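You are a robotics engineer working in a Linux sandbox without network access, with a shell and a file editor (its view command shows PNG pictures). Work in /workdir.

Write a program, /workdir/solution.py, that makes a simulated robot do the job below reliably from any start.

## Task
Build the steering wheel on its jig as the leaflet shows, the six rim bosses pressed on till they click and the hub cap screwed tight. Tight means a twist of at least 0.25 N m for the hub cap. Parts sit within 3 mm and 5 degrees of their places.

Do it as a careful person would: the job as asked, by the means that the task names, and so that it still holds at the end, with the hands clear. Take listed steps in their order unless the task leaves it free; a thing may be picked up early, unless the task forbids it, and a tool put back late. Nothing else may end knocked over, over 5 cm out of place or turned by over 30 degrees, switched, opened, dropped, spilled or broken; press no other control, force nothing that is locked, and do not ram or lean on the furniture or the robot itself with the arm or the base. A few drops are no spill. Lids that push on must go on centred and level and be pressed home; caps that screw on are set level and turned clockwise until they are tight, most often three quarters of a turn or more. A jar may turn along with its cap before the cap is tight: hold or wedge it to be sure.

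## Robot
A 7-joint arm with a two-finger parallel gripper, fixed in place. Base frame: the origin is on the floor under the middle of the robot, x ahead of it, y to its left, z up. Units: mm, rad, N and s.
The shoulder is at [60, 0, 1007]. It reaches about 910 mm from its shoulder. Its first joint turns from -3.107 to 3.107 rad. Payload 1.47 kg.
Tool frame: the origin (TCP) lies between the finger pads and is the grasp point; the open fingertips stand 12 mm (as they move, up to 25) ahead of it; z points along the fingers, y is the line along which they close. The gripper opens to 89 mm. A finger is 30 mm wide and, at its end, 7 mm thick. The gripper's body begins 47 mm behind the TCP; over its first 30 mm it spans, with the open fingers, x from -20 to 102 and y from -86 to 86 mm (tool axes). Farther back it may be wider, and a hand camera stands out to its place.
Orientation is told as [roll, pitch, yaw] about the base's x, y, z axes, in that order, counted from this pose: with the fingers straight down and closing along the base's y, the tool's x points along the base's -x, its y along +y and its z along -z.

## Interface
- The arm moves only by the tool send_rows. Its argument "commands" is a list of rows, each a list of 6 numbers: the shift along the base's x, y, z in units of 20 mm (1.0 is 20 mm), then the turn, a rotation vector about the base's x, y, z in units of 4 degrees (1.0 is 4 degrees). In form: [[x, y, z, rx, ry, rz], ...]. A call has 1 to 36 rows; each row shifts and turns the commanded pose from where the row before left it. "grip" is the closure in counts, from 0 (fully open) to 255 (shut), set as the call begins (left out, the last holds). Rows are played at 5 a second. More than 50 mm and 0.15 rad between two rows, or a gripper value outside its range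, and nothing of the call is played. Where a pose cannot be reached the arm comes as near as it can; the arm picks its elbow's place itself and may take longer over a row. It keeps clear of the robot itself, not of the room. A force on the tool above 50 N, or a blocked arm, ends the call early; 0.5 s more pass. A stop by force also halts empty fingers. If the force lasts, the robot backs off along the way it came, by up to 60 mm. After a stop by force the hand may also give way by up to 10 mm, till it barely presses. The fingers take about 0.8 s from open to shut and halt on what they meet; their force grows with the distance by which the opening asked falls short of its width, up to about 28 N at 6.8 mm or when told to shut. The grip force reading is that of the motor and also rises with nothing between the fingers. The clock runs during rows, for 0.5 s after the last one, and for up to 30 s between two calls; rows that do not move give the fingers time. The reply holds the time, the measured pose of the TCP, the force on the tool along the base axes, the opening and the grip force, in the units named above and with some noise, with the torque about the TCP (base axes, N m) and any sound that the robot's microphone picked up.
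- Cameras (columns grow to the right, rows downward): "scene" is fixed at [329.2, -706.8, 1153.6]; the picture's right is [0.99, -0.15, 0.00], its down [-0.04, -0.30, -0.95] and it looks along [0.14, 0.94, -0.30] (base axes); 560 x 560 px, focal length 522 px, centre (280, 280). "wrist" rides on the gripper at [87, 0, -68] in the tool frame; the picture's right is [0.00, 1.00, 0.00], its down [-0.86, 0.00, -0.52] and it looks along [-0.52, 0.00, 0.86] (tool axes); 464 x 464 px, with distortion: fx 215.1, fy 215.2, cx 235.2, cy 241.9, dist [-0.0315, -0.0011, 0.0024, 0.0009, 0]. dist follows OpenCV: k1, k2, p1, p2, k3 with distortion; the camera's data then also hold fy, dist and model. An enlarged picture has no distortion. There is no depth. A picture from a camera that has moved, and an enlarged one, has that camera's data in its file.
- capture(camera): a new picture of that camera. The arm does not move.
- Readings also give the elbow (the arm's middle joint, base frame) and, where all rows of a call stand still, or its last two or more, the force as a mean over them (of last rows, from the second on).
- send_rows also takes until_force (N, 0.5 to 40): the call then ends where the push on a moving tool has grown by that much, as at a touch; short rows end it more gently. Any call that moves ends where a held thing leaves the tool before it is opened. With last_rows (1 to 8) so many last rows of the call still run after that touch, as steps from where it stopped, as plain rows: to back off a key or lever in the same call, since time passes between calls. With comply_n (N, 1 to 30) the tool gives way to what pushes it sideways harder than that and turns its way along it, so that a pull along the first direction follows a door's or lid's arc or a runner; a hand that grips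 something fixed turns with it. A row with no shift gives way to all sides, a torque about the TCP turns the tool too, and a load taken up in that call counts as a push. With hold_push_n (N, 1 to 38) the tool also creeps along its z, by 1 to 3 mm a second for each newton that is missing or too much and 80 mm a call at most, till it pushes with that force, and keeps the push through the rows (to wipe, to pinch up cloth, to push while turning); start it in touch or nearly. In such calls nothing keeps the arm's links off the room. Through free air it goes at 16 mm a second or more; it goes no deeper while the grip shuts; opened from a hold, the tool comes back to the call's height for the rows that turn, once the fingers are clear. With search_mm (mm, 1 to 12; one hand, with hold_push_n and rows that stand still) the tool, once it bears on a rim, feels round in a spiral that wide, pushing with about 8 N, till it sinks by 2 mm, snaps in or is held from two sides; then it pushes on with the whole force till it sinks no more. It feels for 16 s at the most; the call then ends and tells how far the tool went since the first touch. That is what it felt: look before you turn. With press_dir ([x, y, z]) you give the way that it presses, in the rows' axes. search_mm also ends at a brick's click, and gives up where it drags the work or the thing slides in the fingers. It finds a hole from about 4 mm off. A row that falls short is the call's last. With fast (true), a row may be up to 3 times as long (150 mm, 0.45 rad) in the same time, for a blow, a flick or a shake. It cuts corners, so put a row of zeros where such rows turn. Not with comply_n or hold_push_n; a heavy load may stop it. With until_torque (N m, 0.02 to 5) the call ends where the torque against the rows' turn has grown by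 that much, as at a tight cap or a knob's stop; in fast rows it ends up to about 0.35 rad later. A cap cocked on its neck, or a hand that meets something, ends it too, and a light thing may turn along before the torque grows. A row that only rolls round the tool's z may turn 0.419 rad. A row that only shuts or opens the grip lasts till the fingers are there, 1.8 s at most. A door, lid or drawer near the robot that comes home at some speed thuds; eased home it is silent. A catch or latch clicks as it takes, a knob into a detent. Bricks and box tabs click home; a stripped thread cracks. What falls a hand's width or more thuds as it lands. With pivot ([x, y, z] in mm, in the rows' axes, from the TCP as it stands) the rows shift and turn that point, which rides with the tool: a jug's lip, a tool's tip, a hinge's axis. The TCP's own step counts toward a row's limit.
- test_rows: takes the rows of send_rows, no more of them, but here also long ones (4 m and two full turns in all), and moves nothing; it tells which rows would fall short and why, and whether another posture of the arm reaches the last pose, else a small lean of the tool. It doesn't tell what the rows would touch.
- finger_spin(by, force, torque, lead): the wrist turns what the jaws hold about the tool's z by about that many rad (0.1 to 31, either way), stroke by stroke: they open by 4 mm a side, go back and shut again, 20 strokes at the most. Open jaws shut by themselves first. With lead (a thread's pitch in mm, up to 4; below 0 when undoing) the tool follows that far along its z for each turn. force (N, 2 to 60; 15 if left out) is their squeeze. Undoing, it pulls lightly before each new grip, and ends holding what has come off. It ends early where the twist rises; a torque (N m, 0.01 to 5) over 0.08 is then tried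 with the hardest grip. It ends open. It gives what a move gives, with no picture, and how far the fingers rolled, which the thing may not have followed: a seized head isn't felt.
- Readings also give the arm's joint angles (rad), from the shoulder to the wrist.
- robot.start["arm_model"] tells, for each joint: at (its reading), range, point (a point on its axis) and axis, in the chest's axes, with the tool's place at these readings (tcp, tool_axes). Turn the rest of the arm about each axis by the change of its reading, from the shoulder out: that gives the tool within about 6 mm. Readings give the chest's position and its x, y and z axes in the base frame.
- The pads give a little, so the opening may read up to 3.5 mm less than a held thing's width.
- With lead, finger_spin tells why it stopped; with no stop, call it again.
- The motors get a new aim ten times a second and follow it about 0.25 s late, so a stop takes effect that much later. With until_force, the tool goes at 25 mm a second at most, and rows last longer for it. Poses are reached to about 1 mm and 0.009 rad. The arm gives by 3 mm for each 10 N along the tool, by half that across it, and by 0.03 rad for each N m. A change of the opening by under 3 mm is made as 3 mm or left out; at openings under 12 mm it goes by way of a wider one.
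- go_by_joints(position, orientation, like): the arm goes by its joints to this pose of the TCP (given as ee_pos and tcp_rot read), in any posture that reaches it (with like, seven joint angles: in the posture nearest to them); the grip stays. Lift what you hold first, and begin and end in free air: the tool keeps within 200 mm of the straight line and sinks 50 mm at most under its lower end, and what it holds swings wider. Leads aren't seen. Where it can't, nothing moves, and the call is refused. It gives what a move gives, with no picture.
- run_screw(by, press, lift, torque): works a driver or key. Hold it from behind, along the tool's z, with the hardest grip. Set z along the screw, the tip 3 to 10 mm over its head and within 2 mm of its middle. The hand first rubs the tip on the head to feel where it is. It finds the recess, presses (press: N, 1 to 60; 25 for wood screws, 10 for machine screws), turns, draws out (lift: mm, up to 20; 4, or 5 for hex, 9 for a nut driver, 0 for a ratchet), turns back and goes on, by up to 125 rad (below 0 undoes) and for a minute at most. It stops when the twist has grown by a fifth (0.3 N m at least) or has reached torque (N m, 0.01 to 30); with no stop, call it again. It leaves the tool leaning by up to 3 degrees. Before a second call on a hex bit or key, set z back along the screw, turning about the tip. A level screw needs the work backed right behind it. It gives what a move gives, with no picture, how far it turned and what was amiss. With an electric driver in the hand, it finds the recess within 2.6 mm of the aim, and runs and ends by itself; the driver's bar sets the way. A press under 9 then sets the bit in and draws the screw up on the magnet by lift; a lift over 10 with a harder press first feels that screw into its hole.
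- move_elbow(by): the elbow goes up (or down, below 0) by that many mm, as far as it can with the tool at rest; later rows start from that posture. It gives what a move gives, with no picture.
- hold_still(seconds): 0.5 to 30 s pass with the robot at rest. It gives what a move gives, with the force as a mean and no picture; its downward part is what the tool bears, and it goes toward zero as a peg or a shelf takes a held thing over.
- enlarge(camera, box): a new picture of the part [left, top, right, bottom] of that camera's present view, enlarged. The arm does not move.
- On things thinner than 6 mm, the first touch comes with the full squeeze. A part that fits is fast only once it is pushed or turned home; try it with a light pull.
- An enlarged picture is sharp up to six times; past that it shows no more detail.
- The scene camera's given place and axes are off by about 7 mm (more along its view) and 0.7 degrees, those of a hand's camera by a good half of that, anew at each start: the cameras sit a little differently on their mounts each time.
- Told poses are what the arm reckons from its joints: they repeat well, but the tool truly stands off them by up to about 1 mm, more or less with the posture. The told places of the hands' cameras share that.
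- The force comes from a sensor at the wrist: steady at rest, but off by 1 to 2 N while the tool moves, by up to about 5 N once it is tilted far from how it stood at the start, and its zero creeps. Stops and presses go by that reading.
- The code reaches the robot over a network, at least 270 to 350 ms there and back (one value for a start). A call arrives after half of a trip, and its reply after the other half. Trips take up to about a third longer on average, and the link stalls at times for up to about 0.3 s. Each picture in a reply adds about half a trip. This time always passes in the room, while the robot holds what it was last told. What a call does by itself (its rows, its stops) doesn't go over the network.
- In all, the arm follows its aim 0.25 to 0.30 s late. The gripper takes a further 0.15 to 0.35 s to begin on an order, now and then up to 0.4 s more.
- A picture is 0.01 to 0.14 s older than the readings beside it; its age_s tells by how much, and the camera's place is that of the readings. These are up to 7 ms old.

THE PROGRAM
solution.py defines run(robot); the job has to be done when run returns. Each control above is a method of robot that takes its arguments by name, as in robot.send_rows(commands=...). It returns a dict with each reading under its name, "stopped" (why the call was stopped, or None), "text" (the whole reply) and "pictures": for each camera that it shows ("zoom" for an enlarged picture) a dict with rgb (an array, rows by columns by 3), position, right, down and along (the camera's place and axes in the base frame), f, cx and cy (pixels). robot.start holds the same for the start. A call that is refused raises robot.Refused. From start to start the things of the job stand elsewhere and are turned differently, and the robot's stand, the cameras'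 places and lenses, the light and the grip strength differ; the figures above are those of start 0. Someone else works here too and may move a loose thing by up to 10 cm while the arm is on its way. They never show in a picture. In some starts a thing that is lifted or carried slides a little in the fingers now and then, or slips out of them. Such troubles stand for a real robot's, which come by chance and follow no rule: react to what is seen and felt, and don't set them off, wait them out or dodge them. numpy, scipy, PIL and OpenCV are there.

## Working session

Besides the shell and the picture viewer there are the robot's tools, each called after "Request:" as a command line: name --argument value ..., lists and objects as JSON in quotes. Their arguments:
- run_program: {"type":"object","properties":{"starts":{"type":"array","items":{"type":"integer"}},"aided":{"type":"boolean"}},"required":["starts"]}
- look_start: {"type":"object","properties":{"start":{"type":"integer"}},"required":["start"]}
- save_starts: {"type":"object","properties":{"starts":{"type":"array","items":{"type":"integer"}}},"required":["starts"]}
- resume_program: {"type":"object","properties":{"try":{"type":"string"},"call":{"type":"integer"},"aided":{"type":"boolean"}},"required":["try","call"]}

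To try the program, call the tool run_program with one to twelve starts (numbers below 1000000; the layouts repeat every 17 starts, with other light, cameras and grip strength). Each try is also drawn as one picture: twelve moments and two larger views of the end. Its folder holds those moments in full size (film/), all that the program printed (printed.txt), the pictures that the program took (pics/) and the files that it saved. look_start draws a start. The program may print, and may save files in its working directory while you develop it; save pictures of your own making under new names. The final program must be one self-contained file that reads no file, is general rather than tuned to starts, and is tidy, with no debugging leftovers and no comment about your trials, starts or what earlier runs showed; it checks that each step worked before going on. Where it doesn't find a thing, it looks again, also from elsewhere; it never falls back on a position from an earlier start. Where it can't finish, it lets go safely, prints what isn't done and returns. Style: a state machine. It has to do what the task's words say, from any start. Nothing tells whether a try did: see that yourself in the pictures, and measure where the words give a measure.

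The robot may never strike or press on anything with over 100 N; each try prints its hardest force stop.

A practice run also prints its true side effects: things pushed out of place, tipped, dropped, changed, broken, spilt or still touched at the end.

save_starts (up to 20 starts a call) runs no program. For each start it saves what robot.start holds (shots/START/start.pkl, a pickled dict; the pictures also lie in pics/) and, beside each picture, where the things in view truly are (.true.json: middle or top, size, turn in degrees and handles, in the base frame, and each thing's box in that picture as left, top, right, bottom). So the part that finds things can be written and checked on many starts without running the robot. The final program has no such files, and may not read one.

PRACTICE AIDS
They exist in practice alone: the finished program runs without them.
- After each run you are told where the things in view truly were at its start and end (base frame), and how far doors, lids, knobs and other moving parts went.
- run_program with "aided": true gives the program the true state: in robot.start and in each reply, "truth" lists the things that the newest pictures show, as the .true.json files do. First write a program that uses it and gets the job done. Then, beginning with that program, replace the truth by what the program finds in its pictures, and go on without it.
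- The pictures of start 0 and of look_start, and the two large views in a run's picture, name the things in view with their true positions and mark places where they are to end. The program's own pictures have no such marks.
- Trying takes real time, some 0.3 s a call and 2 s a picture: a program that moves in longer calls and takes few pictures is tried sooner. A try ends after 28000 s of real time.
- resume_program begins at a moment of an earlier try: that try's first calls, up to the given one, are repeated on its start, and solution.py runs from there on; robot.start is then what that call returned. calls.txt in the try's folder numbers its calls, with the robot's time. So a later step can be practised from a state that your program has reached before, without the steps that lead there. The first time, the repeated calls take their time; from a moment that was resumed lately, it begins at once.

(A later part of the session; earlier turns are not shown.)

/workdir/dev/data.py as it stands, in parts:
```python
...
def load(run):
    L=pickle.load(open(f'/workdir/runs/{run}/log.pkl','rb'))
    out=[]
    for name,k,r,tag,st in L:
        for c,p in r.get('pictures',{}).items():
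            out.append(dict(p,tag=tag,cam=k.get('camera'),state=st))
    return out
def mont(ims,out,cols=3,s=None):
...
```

```bash
cd /workdir; ls; ls dev runs; wc -l dev/*.py; cat dev/p0_head.py dev/p1_shape.py dev/p3_view.py
```

```text
dev
pics
runs
shots
solution.py
start0
dev:
cal0.py
data.py
devfit.py
f1.py
f2.py
f3.py
f4.py
lib0.py
mont.py
o2.py
o3.py
o4.py
ortho.py
p0_head.py
p1_shape.py
p3_view.py
shapes_dev.py

runs:
002_start0
003_start0
004_start0
005_start0
006_start0
007_start0
   38 dev/cal0.py
   18 dev/data.py
   52 dev/devfit.py
    6 dev/f1.py
   17 dev/f2.py
   26 dev/f3.py
   17 dev/f4.py
   41 dev/lib0.py
   13 dev/mont.py
    8 dev/o2.py
   11 dev/o3.py
   14 dev/o4.py
   22 dev/ortho.py
   75 dev/p0_head.py
  118 dev/p1_shape.py
  137 dev/p3_view.py
  105 dev/shapes_dev.py
  718 total
"""Builds the ship's steering wheel on its jig: spokes, rim segments, rim bosses, hub cap.

Every thing is described by a small 3D model whose edges are fitted to the hand camera's pictures.
A state machine takes one part at a time from the bench to its seat and checks each step.
Units are mm, rad, N and s; poses are 4 x 4 matrices in the base frame.
"""
from dataclasses import dataclass, field
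from functools import lru_cache

import cv2
import numpy as np
from scipy.spatial import ConvexHull
from scipy.spatial.transform import Rotation

PI = np.pi
SIXTH = PI / 3
X, Y, Z = np.eye(3)


# ---------------------------------------------------------------- poses

def pose(place=(0, 0, 0), turn=(0, 0, 0)):
    """The pose with this place and this rotation vector."""
    result = np.eye(4)
    result[:3, :3] = Rotation.from_rotvec(np.array(turn, float)).as_matrix()
    result[:3, 3] = place
    return result


def yawed(angle):
    return pose(turn=Z * angle)


def shifted(frame, shift):
    """The frame moved along the base's axes."""
    return pose(shift) @ frame


def inverse(frame):
    result = np.eye(4)
    result[:3, :3] = frame[:3, :3].T
    result[:3, 3] = -frame[:3, :3].T @ frame[:3, 3]
    return result


def apply(frame, points):
    return np.asarray(points, float) @ frame[:3, :3].T + frame[:3, 3]


def turn_between(start, end):
    """The rotation vector, in base axes, that turns one frame into the other."""
    return Rotation.from_matrix(end[:3, :3] @ start[:3, :3].T).as_rotvec()


def heading(frame):
    return np.arctan2(frame[1, 0], frame[0, 0])


def lean(frame):
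    """The angle between the frame's z and the vertical line."""
    return np.arccos(min(1.0, abs(frame[2, 2])))


def wrap(angle, period=2 * PI):
    return (angle + period / 2) % period - period / 2


def unit(vectors):
    return vectors / np.maximum(np.linalg.norm(vectors, axis=-1, keepdims=True), 1e-9)


def length(vector):
    return float(np.linalg.norm(vector))


# ---------------------------------------------------------------- models

class Shape:
    """A rigid thing: points along its edges, its turned surfaces, and convex solids that fill it."""

    PLANES = 16

    def __init__(self, step=2.0):
        self.step = step
        self.edges = np.zeros((0, 6))
        self.turned = np.zeros((0, 8))
        self.planes = np.zeros((0, self.PLANES, 4))
        self.spheres = np.zeros((0, 4))
        self.corners = []

    def count(self, distance):
        return max(1, int(round(distance / self.step)))

    def line(self, *points):
        for start, end in zip(np.array(points[:-1], float), np.array(points[1:], float)):
            n = self.count(length(end - start))
            along = start + np.outer((np.arange(n) + 0.5) / n, end - start)
            self.edges = np.vstack([self.edges, np.c_[along, np.tile(unit(end - start), (n, 1))]])

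    def arc(self, centre, radius, start=0.0, end=2 * PI):
        n = max(self.count(radius * (end - start)), int(2.5 * (end - start)))
        angle = start + (np.arange(n) + 0.5) / n * (end - start)
        outward = np.c_[np.cos(angle), np.sin(angle), np.zeros(n)]
        self.edges = np.vstack([self.edges, np.c_[centre + radius * outward, np.cross(Z, outward)]])

    def solid(self, corners):
        corners = np.array(corners, float)
        planes = ConvexHull(corners).equations
        planes = planes[np.unique(np.round(planes, 3) + 0.0, axis=0, return_index=True)[1]]
        middle = corners.mean(0)
        self.planes = np.vstack([self.planes, np.resize(planes, (1, self.PLANES, 4))])
        self.spheres = np.vstack([self.spheres, [*middle, np.linalg.norm(corners - middle, axis=1).max()]])
        self.corners.append(corners)

    def prism(self, outline, bottom, top, edges=True):
        self.solid([(x, y, z) for x, y in outline for z in (bottom, top)])
        if edges:
            for z in (bottom, top):
                self.line(*[(x, y, z) for x, y in [*outline, outline[0]]])
            for x, y in outline:
                self.line((x, y, bottom), (x, y, top))

    def box(self, xs, ys, zs, edges=True):
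        self.prism([(xs[0], ys[0]), (xs[1], ys[0]), (xs[1], ys[1]), (xs[0], ys[1])], *zs, edges)

    def lathe(self, origin, axis, profile, edges=True):
        """A turned body; the profile lists (distance along the axis, radius)."""
        angle = np.arange(14) * 2 * PI / 14
        ring = np.outer(np.cos(angle), Y) + np.outer(np.sin(angle), np.cross(axis, Y))
        for (t0, r0), (t1, r1) in zip(profile[:-1], profile[1:]):
            self.solid(np.vstack([origin + axis * t0 + ring * r0, origin + axis * t1 + ring * r1]))
            if edges:
                n = self.count(t1 - t0)
                part = (np.arange(n) + 0.5) / n
                rows = np.c_[origin + np.outer(t0 + part * (t1 - t0), axis), np.tile(axis, (n, 1)),
                             r0 + part * (r1 - r0), np.full(n, (r1 - r0) / (t1 - t0))]
                self.turned = np.vstack([self.turned, rows])

    def add(self, other, frame):
        """Takes over another shape, placed at this frame."""
        rotation = frame[:3, :3].T
        edges, turned = other.edges.copy(), other.turned.copy()
        planes, spheres = other.planes.copy(), other.spheres.copy()
        for rows in (edges, turned):
            rows[:, :3], rows[:, 3:6] = apply(frame, rows[:, :3]), rows[:, 3:6] @ rotation
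        planes[..., :3] = planes[..., :3] @ rotation
        planes[..., 3] -= planes[..., :3] @ frame[:3, 3]
        spheres[:, :3] = apply(frame, spheres[:, :3])
        self.edges, self.turned = np.vstack([self.edges, edges]), np.vstack([self.turned, turned])
        self.planes, self.spheres = np.vstack([self.planes, planes]), np.vstack([self.spheres, spheres])
        self.corners += [apply(frame, corners) for corners in other.corners]

    def outline(self, eye):
        """Edge points and their directions as seen from the eye, and which of them exist from there."""
        centre, axis, radius, slope = self.turned[:, :3], self.turned[:, 3:6], self.turned[:, 6:7], self.turned[:, 7:]
        height = ((eye - centre) * axis).sum(1, keepdims=True)
        across = eye - centre - height * axis
        cos = (radius + slope * height) / np.maximum(np.linalg.norm(across, axis=1, keepdims=True), 1e-6)
        sin = np.sqrt(np.clip(1 - cos ** 2, 0, 1))
        points, tangents = [self.edges[:, :3]], [self.edges[:, 3:]]
        for side in (1, -1):
            outward = cos * unit(across) + side * sin * np.cross(axis, unit(across))
            points.append(centre + radius * outward)
            tangents.append(unit(axis + slope * outward))
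        exists = np.r_[np.ones(len(self.edges), bool), np.tile(abs(cos[:, 0]) < 0.95, 2)]
        return np.vstack(points), np.vstack(tangents), exists

    def hides(self, points, eye, grow):
        """Which points have this shape, grown by so many mm, between them and the eye."""
        rays = eye - points
        offset = self.spheres[None, :, :3] - points[:, None]
        along = np.maximum(np.einsum("nsk,nk->ns", offset, unit(rays)), 0)
        point, solid = np.nonzero((offset ** 2).sum(2) - along ** 2 < (self.spheres[:, 3] + 2 * max(grow, 0)) ** 2)
        planes = self.planes[solid]
        outside = np.einsum("mpk,mk->mp", planes[..., :3], points[point]) + planes[..., 3] - grow
        rate = np.einsum("mpk,mk->mp", planes[..., :3], rays[point])
        cross = -outside / np.where(abs(rate) < 1e-9, 1e-9, rate)
        enter = np.where(rate <= -1e-9, cross, 0).max(1, initial=0)
        leave = np.where(rate > -1e-9, cross, 1).min(1, initial=1)
        hidden = np.zeros(len(points), bool)
        hidden[point[enter < leave]] = True
        return hidden

    def distance(self, points):
        """How far each point lies outside the shape, at least."""
        depth = np.einsum("spk,nk->nsp", self.planes[..., :3], points) + self.planes[..., 3]
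        return depth.max(2).min(1)


def polar(radius, angle):
    return radius * np.cos(angle), radius * np.sin(angle)


# ---------------------------------------------------------------- pictures and fitting

class View:
    """A picture with its camera; 'told' is the camera's pose as the robot reckons it."""

    def __init__(self, picture, tool=None, opening=None):
        axes = Rotation.from_matrix(np.array([picture[k] for k in ("right", "down", "along")], float).T)
        self.told = pose(picture["position"], axes.as_rotvec())
        self.focal = float(picture["f"])
        self.centre = np.array([picture["cx"], picture["cy"]], float) - 0.5
        self.rgb = np.asarray(picture["rgb"])[..., :3]
        self.smooth = cv2.GaussianBlur(self.rgb.astype(np.float32), (0, 0), 0.9)
        self.tool, self.opening = tool, opening
        self.camera = self.told

    def pixels(self, seen):
        """The pixels of points given in the camera's frame."""
        return seen[..., :2] / np.maximum(seen[..., 2:], 1.0) * self.focal + self.centre

    def project(self, points):
        return self.pixels(apply(inverse(self.camera), points))

    def inside(self, pixels, margin=0):
        return ((pixels >= margin) & (pixels <= np.array(self.rgb.shape[1::-1]) - 1 - margin)).all(-1)

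    def on_level(self, pixels, height):
        """Where the rays through these pixels meet a level plane."""
        pixels = np.atleast_2d(pixels)
        rays = np.c_[(pixels - self.centre) / self.focal, np.ones(len(pixels))] @ self.camera[:3, :3].T
        return self.camera[:3, 3] + rays * ((height - self.camera[2, 3]) / np.minimum(rays[:, 2:], -1e-3))

    def colours(self, pixels):
        flat = pixels.reshape(len(pixels), -1, 2).astype(np.float32)
        found = cv2.remap(self.smooth, flat[..., 0], flat[..., 1], cv2.INTER_LINEAR, borderMode=cv2.BORDER_REPLICATE)
        return found.reshape(*pixels.shape[:-1], 3)

    def contrast(self, pixels, normals, reach):
        """Edge strength at steps along each normal: (steps, strength, plain slope). Hue counts over shade."""
        steps = np.arange(-np.ceil(reach) - 1.5, np.ceil(reach) + 1.6, 0.5)
        line = pixels[:, None] + normals[:, None] * steps[:, None]
        side = normals[:, None, ::-1] * (1.5, -1.5)
        colour = (self.colours(line - side) + self.colours(line) + self.colours(line + side)) / 3
        change, level = colour[:, 4:] - colour[:, :-4], colour[:, 2:-2].mean(2, keepdims=True) + 14
        hue = unit(colour[:, 2:-2] + 4)
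        shade = (change * hue).sum(2, keepdims=True)
        slope = np.sqrt(((change - shade * hue) ** 2).sum(2) + 0.15 * shade[..., 0] ** 2)
        return steps[2:-2], slope / level[..., 0], np.linalg.norm(change, axis=2)


EDGE_STRENGTH = 0.035


@dataclass
class Sight:
    """One shape in one view. 'relation' gives its pose in the camera's frame for the fit's unknowns."""
    view: View
    shape: Shape
    relation: object
    covers: list = field(default_factory=list)
    weight: float = 1.0

    def trace(self, unknowns):
        """Chooses the edge points that can be seen; covers are (shape, pose in the base frame, margin)."""
        relation = self.relation(unknowns)
        eye = inverse(relation)[:3, 3]
        points, tangents, keep = self.shape.outline(eye)
        seen = apply(relation, points)
        keep &= (seen[:, 2] > 20) & self.view.inside(self.view.pixels(seen), 4)
        keep &= abs((unit(points - eye) * tangents).sum(1)) < 0.93
        keep[keep] = ~self.shape.hides(points[keep], eye, -0.25)
        for shape, frame, margin in self.covers:
            into = inverse(frame) @ self.view.camera
            keep[keep] = ~shape.hides(apply(into, seen[keep]), into[:3, 3], margin)
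        self.kept, self.points, self.tangents = keep, points[keep], tangents[keep]

    def place(self, unknowns):
        """Pixels, normals and pixels per mm of the traced points."""
        relation = self.relation(unknowns)
        seen = apply(relation, self.points)
        pixels = self.view.pixels(seen)
        along = unit(self.view.pixels(apply(relation, self.points + 0.1 * self.tangents)) - pixels)
        return pixels, along[:, ::-1] * (1, -1), self.view.focal / np.maximum(seen[:, 2], 1.0)

    def match(self, unknowns, reach):
        """Finds the picture's edge within so many mm of each traced point."""
        pixels, self.normals, self.scale = self.place(unknowns)
        self.found, self.trust = pixels, np.zeros(len(pixels))
        if not len(pixels):
            return
        span = np.clip(reach * self.scale, 2.0, 45.0)[:, None]
        steps, strength, slope = self.view.contrast(pixels, self.normals, span.max())
        peak = np.zeros(slope.shape, bool)
        peak[:, 1:-1] = (slope[:, 1:-1] >= slope[:, :-2]) & (slope[:, 1:-1] > slope[:, 2:])
        peak &= (abs(steps) <= span) & (strength > EDGE_STRENGTH)
        merit = peak * np.sqrt(np.minimum(strength, 0.4)) * np.exp(-0.7 * (steps / span) ** 2)
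        rows, best = np.arange(len(pixels)), np.clip(merit.argmax(1), 1, len(steps) - 2)
        before, at, after = (slope[rows, best + k] for k in (-1, 0, 1))
        offset = steps[best] + 0.25 * np.clip((before - after) / np.minimum(before - 2 * at + after, -1e-6), -1, 1)
        self.found = pixels + self.normals * offset[:, None]
        self.trust = (merit[rows, best] > 0) * np.minimum(strength[rows, best] / 0.12, 1.0)

    def misses(self, unknowns):
        """How far, in mm, each traced point lies off the edge that was found for it."""
        pixels = self.view.pixels(apply(self.relation(unknowns), self.points))
        return ((pixels - self.found) * self.normals).sum(1) / self.scale

    def support(self, unknowns):
        """The share of the traced points that lie on an edge of the picture."""
        near = abs(self.misses(unknowns)) < np.maximum(0.6, 1.0 / self.scale)
        return float((near & (self.trust > 0)).sum() / max(len(near), 20))


def fit(sights, spread, reaches, start=None):
    """Robust least squares over the sights' edges. 'spread' tells how far each unknown may lie from zero."""
    spread = np.array(spread, float)
    unknowns = np.zeros(len(spread)) if start is None else np.array(start, float)
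    for reach in reaches:
        for sight in sights:
            sight.trace(unknowns)
            sight.match(unknowns, reach)
        trust = np.concatenate([sight.trust * sight.weight for sight in sights])
        limit = np.concatenate([np.maximum(0.3 * reach, 0.5 / sight.scale) for sight in sights])

        def misses(values):
            return np.concatenate([sight.misses(values) for sight in sights])

        base = misses(unknowns)
        slopes = np.array([misses(unknowns + 1e-3 * row) - base for row in np.diag(spread)]).T * 1e3
        step = np.zeros(len(spread))
        for _ in range(6):
            weights = trust / (1 + ((base + slopes @ step) / limit) ** 2) ** 2
            normal = slopes.T @ (slopes * weights[:, None]) + np.eye(len(spread))
            step = -np.linalg.solve(normal, slopes.T @ (weights * base) + unknowns / spread)
        unknowns = unknowns + step * spread
    return unknowns
```

```bash
cd /workdir; cat dev/shapes_dev.py dev/devfit.py dev/data.py dev/lib0.py dev/mont.py
```

```text
def spoke_shape(d):
    s=Shape()
    s.box((d['r0'],d['r1']),(-d['rw'],d['rw']),(0.3,d['rh']))
    s.arc((d['hx'],0,20),d['hr'])
    s.box((d['b0'],d['b1']),(-d['bw'],d['bw']),(d['lz'],d['bh']))
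    for side in (1,-1):
        for r in (d['ri'],d['ro']):
            a,b=np.arcsin(7/r),np.arcsin(d['lw']/r)
            for z in (0.3,d['lz']):
                s.arc((0,0,z),r,*sorted((side*a,side*b)))
        c=[(np.sqrt(r*r-d['lw']**2),side*d['lw']) for r in (d['ri'],d['ro'])]
        s.line((*c[0],0.3),(*c[1],0.3),(*c[1],d['lz']),(*c[0],d['lz']),(*c[0],0.3))
        s.prism([(d['ri'],0),(d['ro'],0),c[1],c[0]],0,d['lz'],False)
        o=np.array([d['dx'],side*d['dy'],0])
        s.lathe(o,Z,[(8,d['dr']),(d['dz0'],d['dr']),(d['dz1'],d['dr1'])])
        s.arc(o+Z*d['dz1'],d['dr1']); s.arc(o+Z*d['lz'],d['dr'])
    o=np.array([d['sx'],0,0])
    s.lathe(o,Z,[(20,d['sr']),(d['sz0'],d['sr']),(d['sz1'],d['sr1'])])
    s.arc(o+Z*d['sz1'],d['sr1']); s.arc(o+Z*20,d['sr'])
    s.lathe(Z*d['az'],X,[(t,d['p%d'%t]) for t in (54,58,62,66,72,78,85)])
    s.lathe(Z*d['az'],X,[(48,7),(51,8),(54,6)],False)
    s.lathe(Z*d['az'],X,[(85,5.5),(88,7),(94,6)],False)
    s.lathe(Z*d['az'],X,[(t,d['p%d'%t]) for t in (122,136,143,150,158,164,169)]+[(172,2.5)])
    return s
SPOKE=dict(r0=20,r1=47.7,rw=8.8,rh=19.7,hx=32,hr=3.9,b0=94,b1=122,bw=6.8,bh=19.7,lz=7.8,ri=94,ro=122,lw=25,dx=106.7,dy=16.3,dr=3,dz0=16.5,dz1=19,dr1=1.8,sx=108,sr=2.7,sz0=24,sz1=26,sr1=1.6,az=10,
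  p54=5.8,p58=7.5,p62=8.4,p66=8.6,p72=8,p78=7,p85=5.7,p122=6,p136=6,p143=7.6,p150=8.8,p158=9.4,p164=8.6,p169=6)
def segment_shape(d):
    s=Shape()
    for gap,z0,z1 in ((d['g'],d['z0'],d['z1']),(d['g2'],0.3,d['z0'])):
        half={r:PI/6-np.arcsin(gap/r) for r in (d['ri'],d['ro'])}
        for r,a in half.items():
            for z in ((z0,z1) if z1>10 else (z0,)): s.arc((0,0,z),r,-a,a)
        for side in (1,-1):
            c=[polar(r,side*a) for r,a in half.items()]
            s.line((*c[0],z0),(*c[1],z0),(*c[1],z1),(*c[0],z1),(*c[0],z0))
        cuts=np.linspace(-1,1,7)
        for a,b in zip(cuts[:-1],cuts[1:]):
            s.prism([polar(r,k*h) for r,h in half.items() for k in (a,b)],z0-0.3,z1+0.3,False)
    for side in (1,-1): s.arc((*polar(d['hR'],side*d['ha']/108),20),d['hr'])
    return s
SEG=dict(g=8.2,g2=26.5,z0=8.2,z1=19.7,ri=94,ro=122,hR=108,ha=40.2,hr=3.9)
def boss_shape(d):
    s=Shape(1.5)
    s.lathe(Z*0,Z,[(0,d['r']),(d['z1'],d['r']),(d['z2'],d['r2']),(12,d['r3'])])
    s.arc(Z*d['z0'],d['r']); s.arc(Z*d['z1'],d['r']); s.arc(Z*d['z2'],d['r2'])
    return s
BOSS=dict(r=13.2,z0=0,z1=7.5,z2=10,r2=11.5,r3=4)
def jig_shape(d):
    s=Shape(3.0)
    s.lathe(Z*0,Z,[(0,d['R']),(d['pz'],d['R'])],False); s.arc(Z*d['pz'],d['R'])
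    s.lathe(Z*0,Z,[(d['pz'],d['hR']),(d['fz'],d['hR'])],False); s.arc(Z*d['pz'],d['hR'])
    s.lathe(Z*0,Z,[(d['wz'],d['cr']),(d['cz'],d['cr'])]); s.arc(Z*d['cz'],d['cr'])
    s.lathe(Z*0,Z,[(d['cz'],d['sr']),(d['sz']-1,d['sr']),(d['sz'],d['sr1'])]); s.arc(Z*d['sz'],d['sr1'])
    s.prism([polar(d['ap']/np.cos(PI/6),PI/6+k*SIXTH) for k in range(6)],d['fz'],d['wz'],False)
    u=Shape(2.5)
    u.box((d['p0'],d['p1']),(-d['pw'],d['pw']),(d['pz'],d['fz']))
    for side in (1,-1):
        u.box((d['f0'],d['f1']),(side*d['fy0'],side*d['fy1']),(d['pz'],d['ft']))
        u.box((d['f0']+1,d['f1']-1),(side*(d['fy0']+1),side*(d['fy1']-1)),(d['pz'],d['ft']+2.5),False)
        u.line((d['ap'],side*d['sw'],d['wz']),(np.sqrt(d['wR']**2-d['sw']**2),side*d['sw'],d['wz']))
    u.line((d['ap'],-d['sw'],d['wz']),(d['ap'],d['sw'],d['wz']))
    a=np.arcsin(d['sw']/d['wR'])
    u.arc(Z*d['wz'],d['wR'],a,SIXTH-a)
    u.prism([polar(d['sw']*2,PI/6)]+[polar(d['wR'],t) for t in (a,PI/6,SIXTH-a)],d['fz'],d['wz'],False)
    o=X*d['px']
    u.lathe(o,Z,[(d['fz'],d['pr']),(d['pz0'],d['pr']),(d['pz1'],d['pr1'])]); u.arc(o+Z*d['pz1'],d['pr1'])
    u.arc((*polar(d['scR'],PI/6),d['pz']+0.2),d['scr'])
    for k in range(6): s.add(u,yawed(k*SIXTH))
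    return s
JIG=dict(R=141,pz=13.4,hR=47,fz=18.5,wz=33,cr=15,cz=39,sr=5.7,sz=55,sr1=5,ap=18.2,p0=98,p1=118,pw=18,f0=127,f1=136,fy0=6.7,fy1=15,ft=29,sw=10.5,wR=45.5,px=32,pr=3,pz0=28.5,pz1=31,pr1=1.8,scR=72,scr=3.5)
def cap_shape(d):
    s=Shape()
    s.lathe(Z*0,Z,[(0,d['R']),(d['t'],d['R'])],False); s.arc(Z*d['t'],d['R']); s.arc(Z*d['t0'],d['R'])
    s.prism([polar(d['af']/np.cos(PI/6),k*SIXTH) for k in range(6)],d['h0'],d['h1'])
    s.lathe(Z*0,Z,[(d['h1'],d['d0']),(d['h1']+4,d['d1']),(d['h1']+8,d['d2']),(d['top'],4)])
    return s
CAP=dict(R=40,t=2,t0=0,af=12,h0=4,h1=16,d0=11.5,d1=11,d2=8.5,top=28)
def cap_shape(d):
    s=Shape()
    s.lathe(Z*0,Z,[(0,d['R']),(d['t'],d['R'])],False); s.arc(Z*d['t'],d['R']-0.5); s.arc(Z*0,d['R'])
    s.prism([polar(d['af']/np.cos(PI/6),k*SIXTH) for k in range(6)],d['h0'],d['h1'])
    s.line(*[(*polar((d['af']-d['ch'])/np.cos(PI/6),k*SIXTH),d['h1']+d['ch']) for k in range(7)])
    s.arc(Z*(d['h1']+d['ch']),d['d0'])
    s.lathe(Z*0,Z,[(17,d['d0']),(20,d['d1']),(23,d['d2']),(25.5,4)])
    return s
CAP=dict(R=46,t=2,af=15.8,h0=4,h1=15.8,ch=1,d0=13.5,d1=12.5,d2=9.5)
def segment_shape(d):
    s=Shape()
    def ring(gap,inset,z):
        half={r:PI/6-np.arcsin((gap+inset)/r) for r in (d['ri']+inset,d['ro']-inset)}
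        for r,a in half.items(): s.arc((0,0,z),r,-a,a)
        for side in (1,-1): s.line(*[(*polar(r,side*a),z) for r,a in half.items()])
        return half
    ring(d['g'],d['ch'],20)
    half=ring(d['g'],0,d['z1']); ring(d['g'],0,d['z0']); low=ring(d['g2'],0,d['zb'])
    for half,z0,z1 in ((half,8,20),(low,0,8)):
        cuts=np.linspace(-1,1,7)
        for a,b in zip(cuts[:-1],cuts[1:]):
            s.prism([polar(r,k*h) for r,h in half.items() for k in (a,b)],z0+0.5,z1-0.5,False)
        for r,a in half.items():
            for side in (1,-1): s.line((*polar(r,side*a),z0+1),(*polar(r,side*a),z1-1))
    for side in (1,-1):
        s.arc((*polar(d['hR'],side*d['ha']/108),20),d['hr']); s.arc((*polar(d['hR'],side*d['ha']/108),d['hz']),d['hr2'])
    return s
SEG=dict(g=7.8,g2=26.1,z0=8.8,z1=19,ch=1,zb=0.8,ri=94,ro=122,hR=108,ha=40.2,hr=4.6,hr2=3.6,hz=19)
import numpy as np
for f in ('p0_head','p1_shape','p3_view','shapes_dev'): exec(open(f'/workdir/dev/{f}.py').read())
from data import *
np.set_printoptions(suppress=True,precision=3,linewidth=200)
def camcorr(c): return pose(c[:3],c[3:6])
C0=np.array([-3.32,2.07,7.67,0.0066,0.0016,0.003])
def draw(sights,x,k=1.5):
    v=sights[0].view
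    im=cv2.resize(np.clip(v.rgb*1.3,0,255).astype(np.uint8),None,fx=k,fy=k,interpolation=cv2.INTER_CUBIC)
    for s in sights:
        px,_,_=s.place(x); m=abs(s.misses(x))
        for p,t,e in zip(px,s.trust,m):
            cv2.circle(im,tuple(np.round(((p+0.5)*k-0.5)*16).astype(int)),16,(0,255,0) if t>0 and e<0.6 else (255,0,255),-1,cv2.LINE_AA,4)
    return im
class Counts:
    def __init__(s): s.l=[]; s.i=None
CN=Counts()
def _count(self,distance):
    if CN.i is None:
        CN.l.append(max(1,int(round(distance/self.step)))); return CN.l[-1]
    CN.i+=1; return CN.l[CN.i-1]
def shapefit(views,maker,d,T,c,freec,fixed=(),reaches=(3,2,1.5,1,1,0.7,0.7),freez=False):
    Shape.count=_count
    keys=[k for k in d if k not in fixed]
    d=dict(d); d0=dict(d)
    for reach in reaches:
        CN.l=[];CN.i=None
        S=maker(d)
        def rel(v): return lambda x: inverse(v.told@camcorr(c+x[4:10]))@T@pose(x[:3],Z*x[3])
        sights=[Sight(v,S,rel(v)) for v in views]
        x=np.zeros(10)
        for s in sights: s.trace(x); s.match(x,reach)
        mis=lambda x: np.concatenate([s.misses(x) for s in sights])
        base=mis(x); spread=np.r_[10,10,10 if freez else 1e-4,0.1,np.array([5,5,5,.01,.01,.01])*(1 if freec else 1e-4),np.full(len(keys),1.0)]
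        cols=[(mis(1e-3*r)-base)*1e3 for r in np.diag(spread[:10])]
        for k in keys:
            CN.i=0; S2=maker(dict(d,**{k:d[k]+1e-2})); col=[]
            for s in sights:
                r=s.relation(x); P,_,_=S2.outline(inverse(r)[:3,3])
                px=s.view.pixels(apply(r,P[s.kept])); col.append(((px-s.found)*s.normals).sum(1)/s.scale)
            cols.append((np.concatenate(col)-base)*1e2)
        Jm=np.array(cols).T; trust=np.concatenate([s.trust for s in sights]); step=np.zeros(len(spread))
        pri=np.r_[np.zeros(10),[d[k]-d0[k] for k in keys]]
        for _ in range(8):
            w=trust/(1+((base+Jm@step)/(0.3*reach))**2)**2
            step=-np.linalg.solve(Jm.T@(Jm*w[:,None])+np.eye(len(spread)),Jm.T@(w*base)+pri)
        step*=spread
        T=T@pose(step[:3],Z*step[3]); c=c+step[4:10]
        for k,v in zip(keys,step[10:]): d[k]+=v
    print('support',np.round([s.support(x) for s in sights],2),'med',np.median(abs(base[trust>0])))
    print({k:round(float(v),2) for k,v in d.items()}); print(T[:3,3],np.degrees(heading(T)),c)
    return d,T,c,sights
import pickle, numpy as np
from PIL import Image
def load(run):
    L=pickle.load(open(f'/workdir/runs/{run}/log.pkl','rb'))
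    out=[]
    for name,k,r,tag,st in L:
        for c,p in r.get('pictures',{}).items():
            out.append(dict(p,tag=tag,cam=k.get('camera'),state=st))
    return out
def mont(ims,out,cols=3,s=None):
    ims=[Image.fromarray(i) for i in ims]
    s=s or max(i.size[0] for i in ims)
    rows=(len(ims)+cols-1)//cols
    W=Image.new('RGB',(s*cols,s*rows))
    for i,m in enumerate(ims):
        k=s/max(m.size)
        W.paste(m.resize((int(m.size[0]*k),int(m.size[1]*k)),Image.LANCZOS),(s*(i%cols),s*(i//cols)))
    W.save(out)
import numpy as np, time, pickle
from scipy.spatial.transform import Rotation as Rot
np.set_printoptions(suppress=True,precision=3,linewidth=200)
R0=np.diag([-1.,1.,-1.])
def Rz(a): return Rot.from_euler('z',a).as_matrix()
def Ry(a): return Rot.from_euler('y',a).as_matrix()
def Rx(a): return Rot.from_euler('x',a).as_matrix()
def pose(r): return np.array(r['ee_pos'],float), Rot.from_euler('xyz',r['tcp_rot']).as_matrix()@R0
class B:
    def __init__(s,robot):
        s.r=robot; s.last=robot.start; s.log=[]; s.tag=None
    def call(s,name,**k):
        t=time.time()
        r=getattr(s.r,name)(**k)
        if 'ee_pos' in r: s.last=r
        s.log.append((name,k,r,s.tag,{a:s.last[a] for a in ('ee_pos','tcp_rot','opening','joint angles')}))
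        if name not in('enlarge','capture'):
            print('##',len(s.log),name,{a:b for a,b in k.items() if a!='commands'},'real %.2f'%(time.time()-t),' | '.join(l for l in r['text'].split('\n') if not l.startswith(('chest','elbow','joints allow'))))
        return r
    def rows(s,d,w=(0,0,0),n=1,tail=0,**k):
        rows=[list(map(float,np.r_[np.array(d)/n/20,np.degrees(w)/n/4]))]*n+[[0.]*6]*tail
        return s.call('send_rows',commands=rows,**k)
    def move(s,p,R,step=40,astep=0.13,tail=0,**k):
        p0,Ra=pose(s.last)
        d=np.array(p)-p0; w=Rot.from_matrix(R@Ra.T).as_rotvec()
        n=int(max(1,np.ceil(np.linalg.norm(d)/step),np.ceil(np.linalg.norm(w)/astep)))
        r=s.rows(d,w,n,tail,**k)
        p1,R1=pose(r)
        print('    err',np.round(p1-p,2),np.round(Rot.from_matrix(R1@R.T).as_rotvec(),4))
        return r
    def joints(s,p,R):
        az=np.arctan2(p[1],p[0]-60); x=R[:,0]; q7=(az-np.arctan2(x[1],x[0])+np.pi)%(2*np.pi)-np.pi
        return s.call('go_by_joints',position=list(map(float,p)),orientation=list(map(float,Rot.from_matrix(R@R0).as_euler('xyz'))),like=[float(az),0,0,1.9,0,1.2,float(q7)])
    def zoom(s,P,half):
        p,R=pose(s.last)
        c=p+R@np.array([87,0,-68.]); ax=np.array([[0,1,0],[-0.8563,0,-0.5165],[-0.5165,0,0.8563]])@R.T
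        q=ax@(np.array(P)-c); u=235.2+215.1*q[0]/q[2]; v=241.9+215.1*q[1]/q[2]
        h=max(39,215.1*half/q[2])
        h=min(h,231); u=np.clip(u,h,464-h); v=np.clip(v,h,464-h)
        r=s.call('enlarge',camera='wrist',box=[int(u-h),int(v-h),int(u-h)+int(2*h),int(v-h)+int(2*h)])
        return r
import sys
from PIL import Image
def mont(files,out,cols=3,size=None):
    ims=[Image.open(f).convert('RGB') for f in files]
    s=size or max(i.size[0] for i in ims)
    rows=(len(ims)+cols-1)//cols
    W=Image.new('RGB',(s*cols,s*rows))
    for i,m in enumerate(ims):
        k=s/max(m.size)
        W.paste(m.resize((int(m.size[0]*k),int(m.size[1]*k)),Image.LANCZOS),(s*(i%cols),s*(i//cols)))
    W.save(out)
if __name__=='__main__':
    mont(sys.argv[4:],sys.argv[1],int(sys.argv[2]),int(sys.argv[3]) or None)
```

View /workdir/start0/pics/000_scene.png

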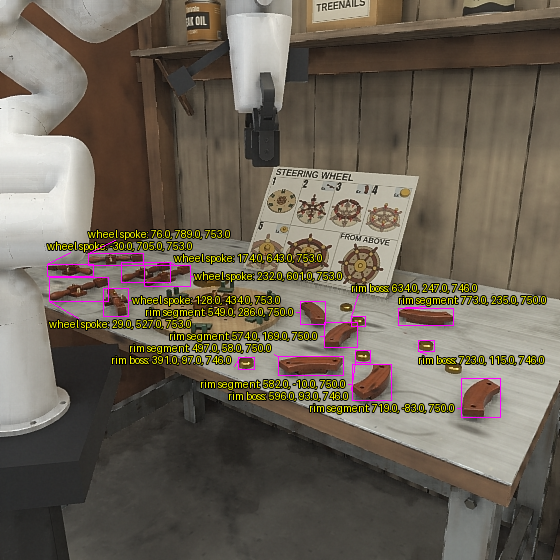

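View /workdir/start0/pics/000_wrist.png

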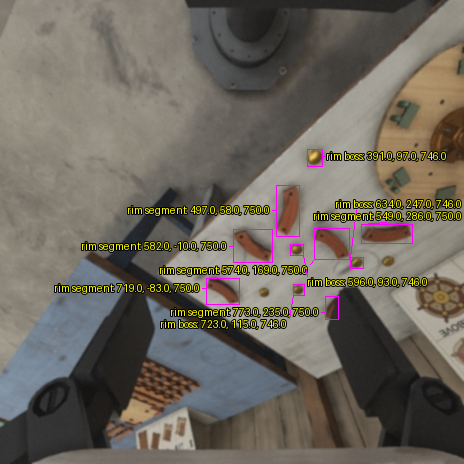

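```bash
cd /workdir; cat solution.py | tail -40; cat dev/f4.py; cd dev; python -c "
from data import *
for run in ('005_start0','006_start0','007_start0'):
    L=load(run)
    from collections import Counter
    print(run,Counter((p['tag'],p['cam']) for p in L))
L=load('007_start0')
S=[p for p in L if p['tag']=='survey']
for p in S: print(p['state'],p['f'],p['rgb'].shape)
mont([p['rgb'] for p in S][:9],'/tmp/a.png',3,464)
"
```

```text
    u=c['cx']+c['f']*d@c['right']/z; v=c['cy']+c['f']*d@c['down']/z; h=max(47,c['f']*half/z)
    u=np.clip(u,h,560-h); v=np.clip(v,h,560-h)
    b.call('enlarge',camera='scene',box=[int(u-h),int(v-h),int(u-h)+int(2*h),int(v-h)+int(2*h)])
def run(robot):
    b=B(robot)
    C=np.array([366,580,752.])
    b.tag='cap'
    az=np.arctan2(C[1],C[0]-60)
    b.joints(C+[0,0,130],Rz(az+np.pi+np.radians(-150))@R0)
    for a in [-150,-100,90,150]:
        R=Rz(az+np.pi+np.radians(a))@R0
        if a==90: b.joints(C+[0,0,130],R)
        b.move(C+R@[10,0,0]+[0,0,60],R); b.zoom(C,48)
        b.move(C+R@[-45,0,0]+[0,0,80],R); b.zoom(C,48)
    b.tag='fingers'
    J=np.array([346.6,346.1,752])
    R=Rz(0.9+np.pi)@R0
    b.joints(J+R@[80,0,0]+[0,0,90],R)
    for g in (0,60,130,200):
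        b.rows([0,0,0],grip=g); b.zoom(pose(b.last)[0]+[0,0,-10],60 if g<100 else 35)
    b.rows([0,0,0],grip=0)
    b.tag='survey'
    for da in (0,-0.7,0.7):
        a=0.9+da
        R=Rz(a)@R0
        b.joints(np.array([60+520*np.cos(a),520*np.sin(a),1060]),R)
        b.call('enlarge',camera='wrist',box=[0,0,464,464])
        b.call('enlarge',camera='wrist',box=[70,0,394,324])
    b.tag='touch'
    R=Rz(0.9+np.pi)@R0
    P=np.array([420,160,800.])
    b.joints(P,R)
    for g in (255,180,100,0):
        b.move(P-[0,0,25],R,grip=g,tail=3)
        b.rows([0,0,-30],n=15,until_force=3)
        b.call('hold_still',seconds=0.5)
        b.rows([0,0,-1],tail=2)
        b.rows([0,0,-1],tail=2)
        b.rows([0,0,20])
    pickle.dump(b.log,open('log.pkl','wb'))
from devfit import *
C0=np.array([-3.073,1.1,7.951,0.006,0.001,0.002])
D=load('007_start0')
V=[View(p) for p in D if p['tag']=='cap']+[View(p) for p in load('006_start0') if p['tag']=='cap'][:4]
d,T,c,S=shapefit(V,cap_shape,CAP,pose([342.7,560.4,740],Z*np.radians(-5)),C0,False,reaches=(2,2,1.5,1.5,1,1,1,.7,.7,.7))
out=[draw([S[i]],np.zeros(10),1.15) for i in (0,2,4)]
D=load('006_start0')
V=[View(p) for p in D if p['tag']=='seg']
d,T,c,S=shapefit(V,segment_shape,SEG,pose([491,-45.6,740],Z*np.radians(86.76)),C0,False,fixed=('hR',),freez=True,reaches=(1.5,1,1,1,.7,.7,.5,.5,.5))
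out+=[draw([S[i]],np.zeros(10),1.15) for i in (0,4)]
D=[p for p in load('005_start0') if p['tag']=='jig']
V=[View(p) for p in D]
T=pose([346.62,346.135,740],Z*(-0.262+PI/6))
J={'R': 140.98, 'pz': 12, 'hR': 47.08, 'fz': 17.5, 'wz': 30.7, 'cr': 14.97, 'cz': 37.3, 'sr': 5.77, 'sz': 51, 'sr1': 5.16, 'ap': 17.44, 'p0': 98.04, 'p1': 118.11, 'pw': 18.08, 'f0': 126.69, 'f1': 135.62, 'fy0': 6.77, 'fy1': 14.96, 'ft': 27.7, 'sw': 10.52, 'wR': 44.82, 'px': 33.01, 'pr': 2.91, 'pz0': 27, 'pz1': 28.8, 'pr1': 1.79, 'scR': 72.06, 'scr': 3.69}
d,T,c,S=shapefit(V,jig_shape,J,T,C0,True,fixed=('pz',),reaches=(2,1.5,1.5,1,1,1,.7,.7,.7))
out+=[draw([S[i]],np.zeros(10),1.15) for i in (6,)]
mont(out,'/tmp/a.png',3)
005_start0 Counter({('jig', 'wrist'): 30, (None, 'wrist'): 6})
006_start0 Counter({('spoke', 'wrist'): 14, ('seg', 'wrist'): 14, ('boss', 'wrist'): 8, ('cap', 'wrist'): 8, ('boss_u', 'wrist'): 2, ('boss_u', 'scene'): 2, ('seg_u', 'wrist'): 2, ('seg_u', 'scene'): 2, ('spoke_u', 'wrist'): 2, ('spoke_u', 'scene'): 2, ('cap_u', 'wrist'): 2, ('cap_u', 'scene'): 2})
007_start0 Counter({('cap', 'wrist'): 8, ('survey', 'wrist'): 6, ('fingers', 'wrist'): 4})
{'ee_pos': [383.0, 408.0, 1060.4], 'tcp_rot': [0.002, 0.005, 0.899], 'opening': 88.8, 'joint angles': [0.265, 0.188, 0.712, 1.593, -0.122, 1.412, -3.053]} 190.3 (464, 464, 3)
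{'ee_pos': [383.0, 408.0, 1060.4], 'tcp_rot': [0.002, 0.005, 0.899], 'opening': 88.8, 'joint angles': [0.265, 0.188, 0.712, 1.593, -0.122, 1.412, -3.053]} 283.5 (464, 464, 3)
{'ee_pos': [569.7, 103.1, 1060.2], 'tcp_rot': [0.0, -0.003, 0.201], 'opening': 88.8, 'joint angles': [-0.428, 0.175, 0.698, 1.606, -0.115, 1.398, -3.061]} 190.3 (464, 464, 3)
{'ee_pos': [569.7, 103.1, 1060.2], 'tcp_rot': [0.0, -0.003, 0.201], 'opening': 88.8, 'joint angles': [-0.428, 0.175, 0.698, 1.606, -0.115, 1.398, -3.061]} 283.5 (464, 464, 3)
{'ee_pos': [45.9, 520.0, 1059.7], 'tcp_rot': [0.0, -0.003, 1.602], 'opening': 88.8, 'joint angles': [0.951, 0.18, 0.721, 1.606, -0.12, 1.398, -3.061]} 190.3 (464, 464, 3)
{'ee_pos': [45.9, 520.0, 1059.7], 'tcp_rot': [0.0, -0.003, 1.602], 'opening': 88.8, 'joint angles': [0.951, 0.18, 0.721, 1.606, -0.12, 1.398, -3.061]} 283.5 (464, 464, 3)
```

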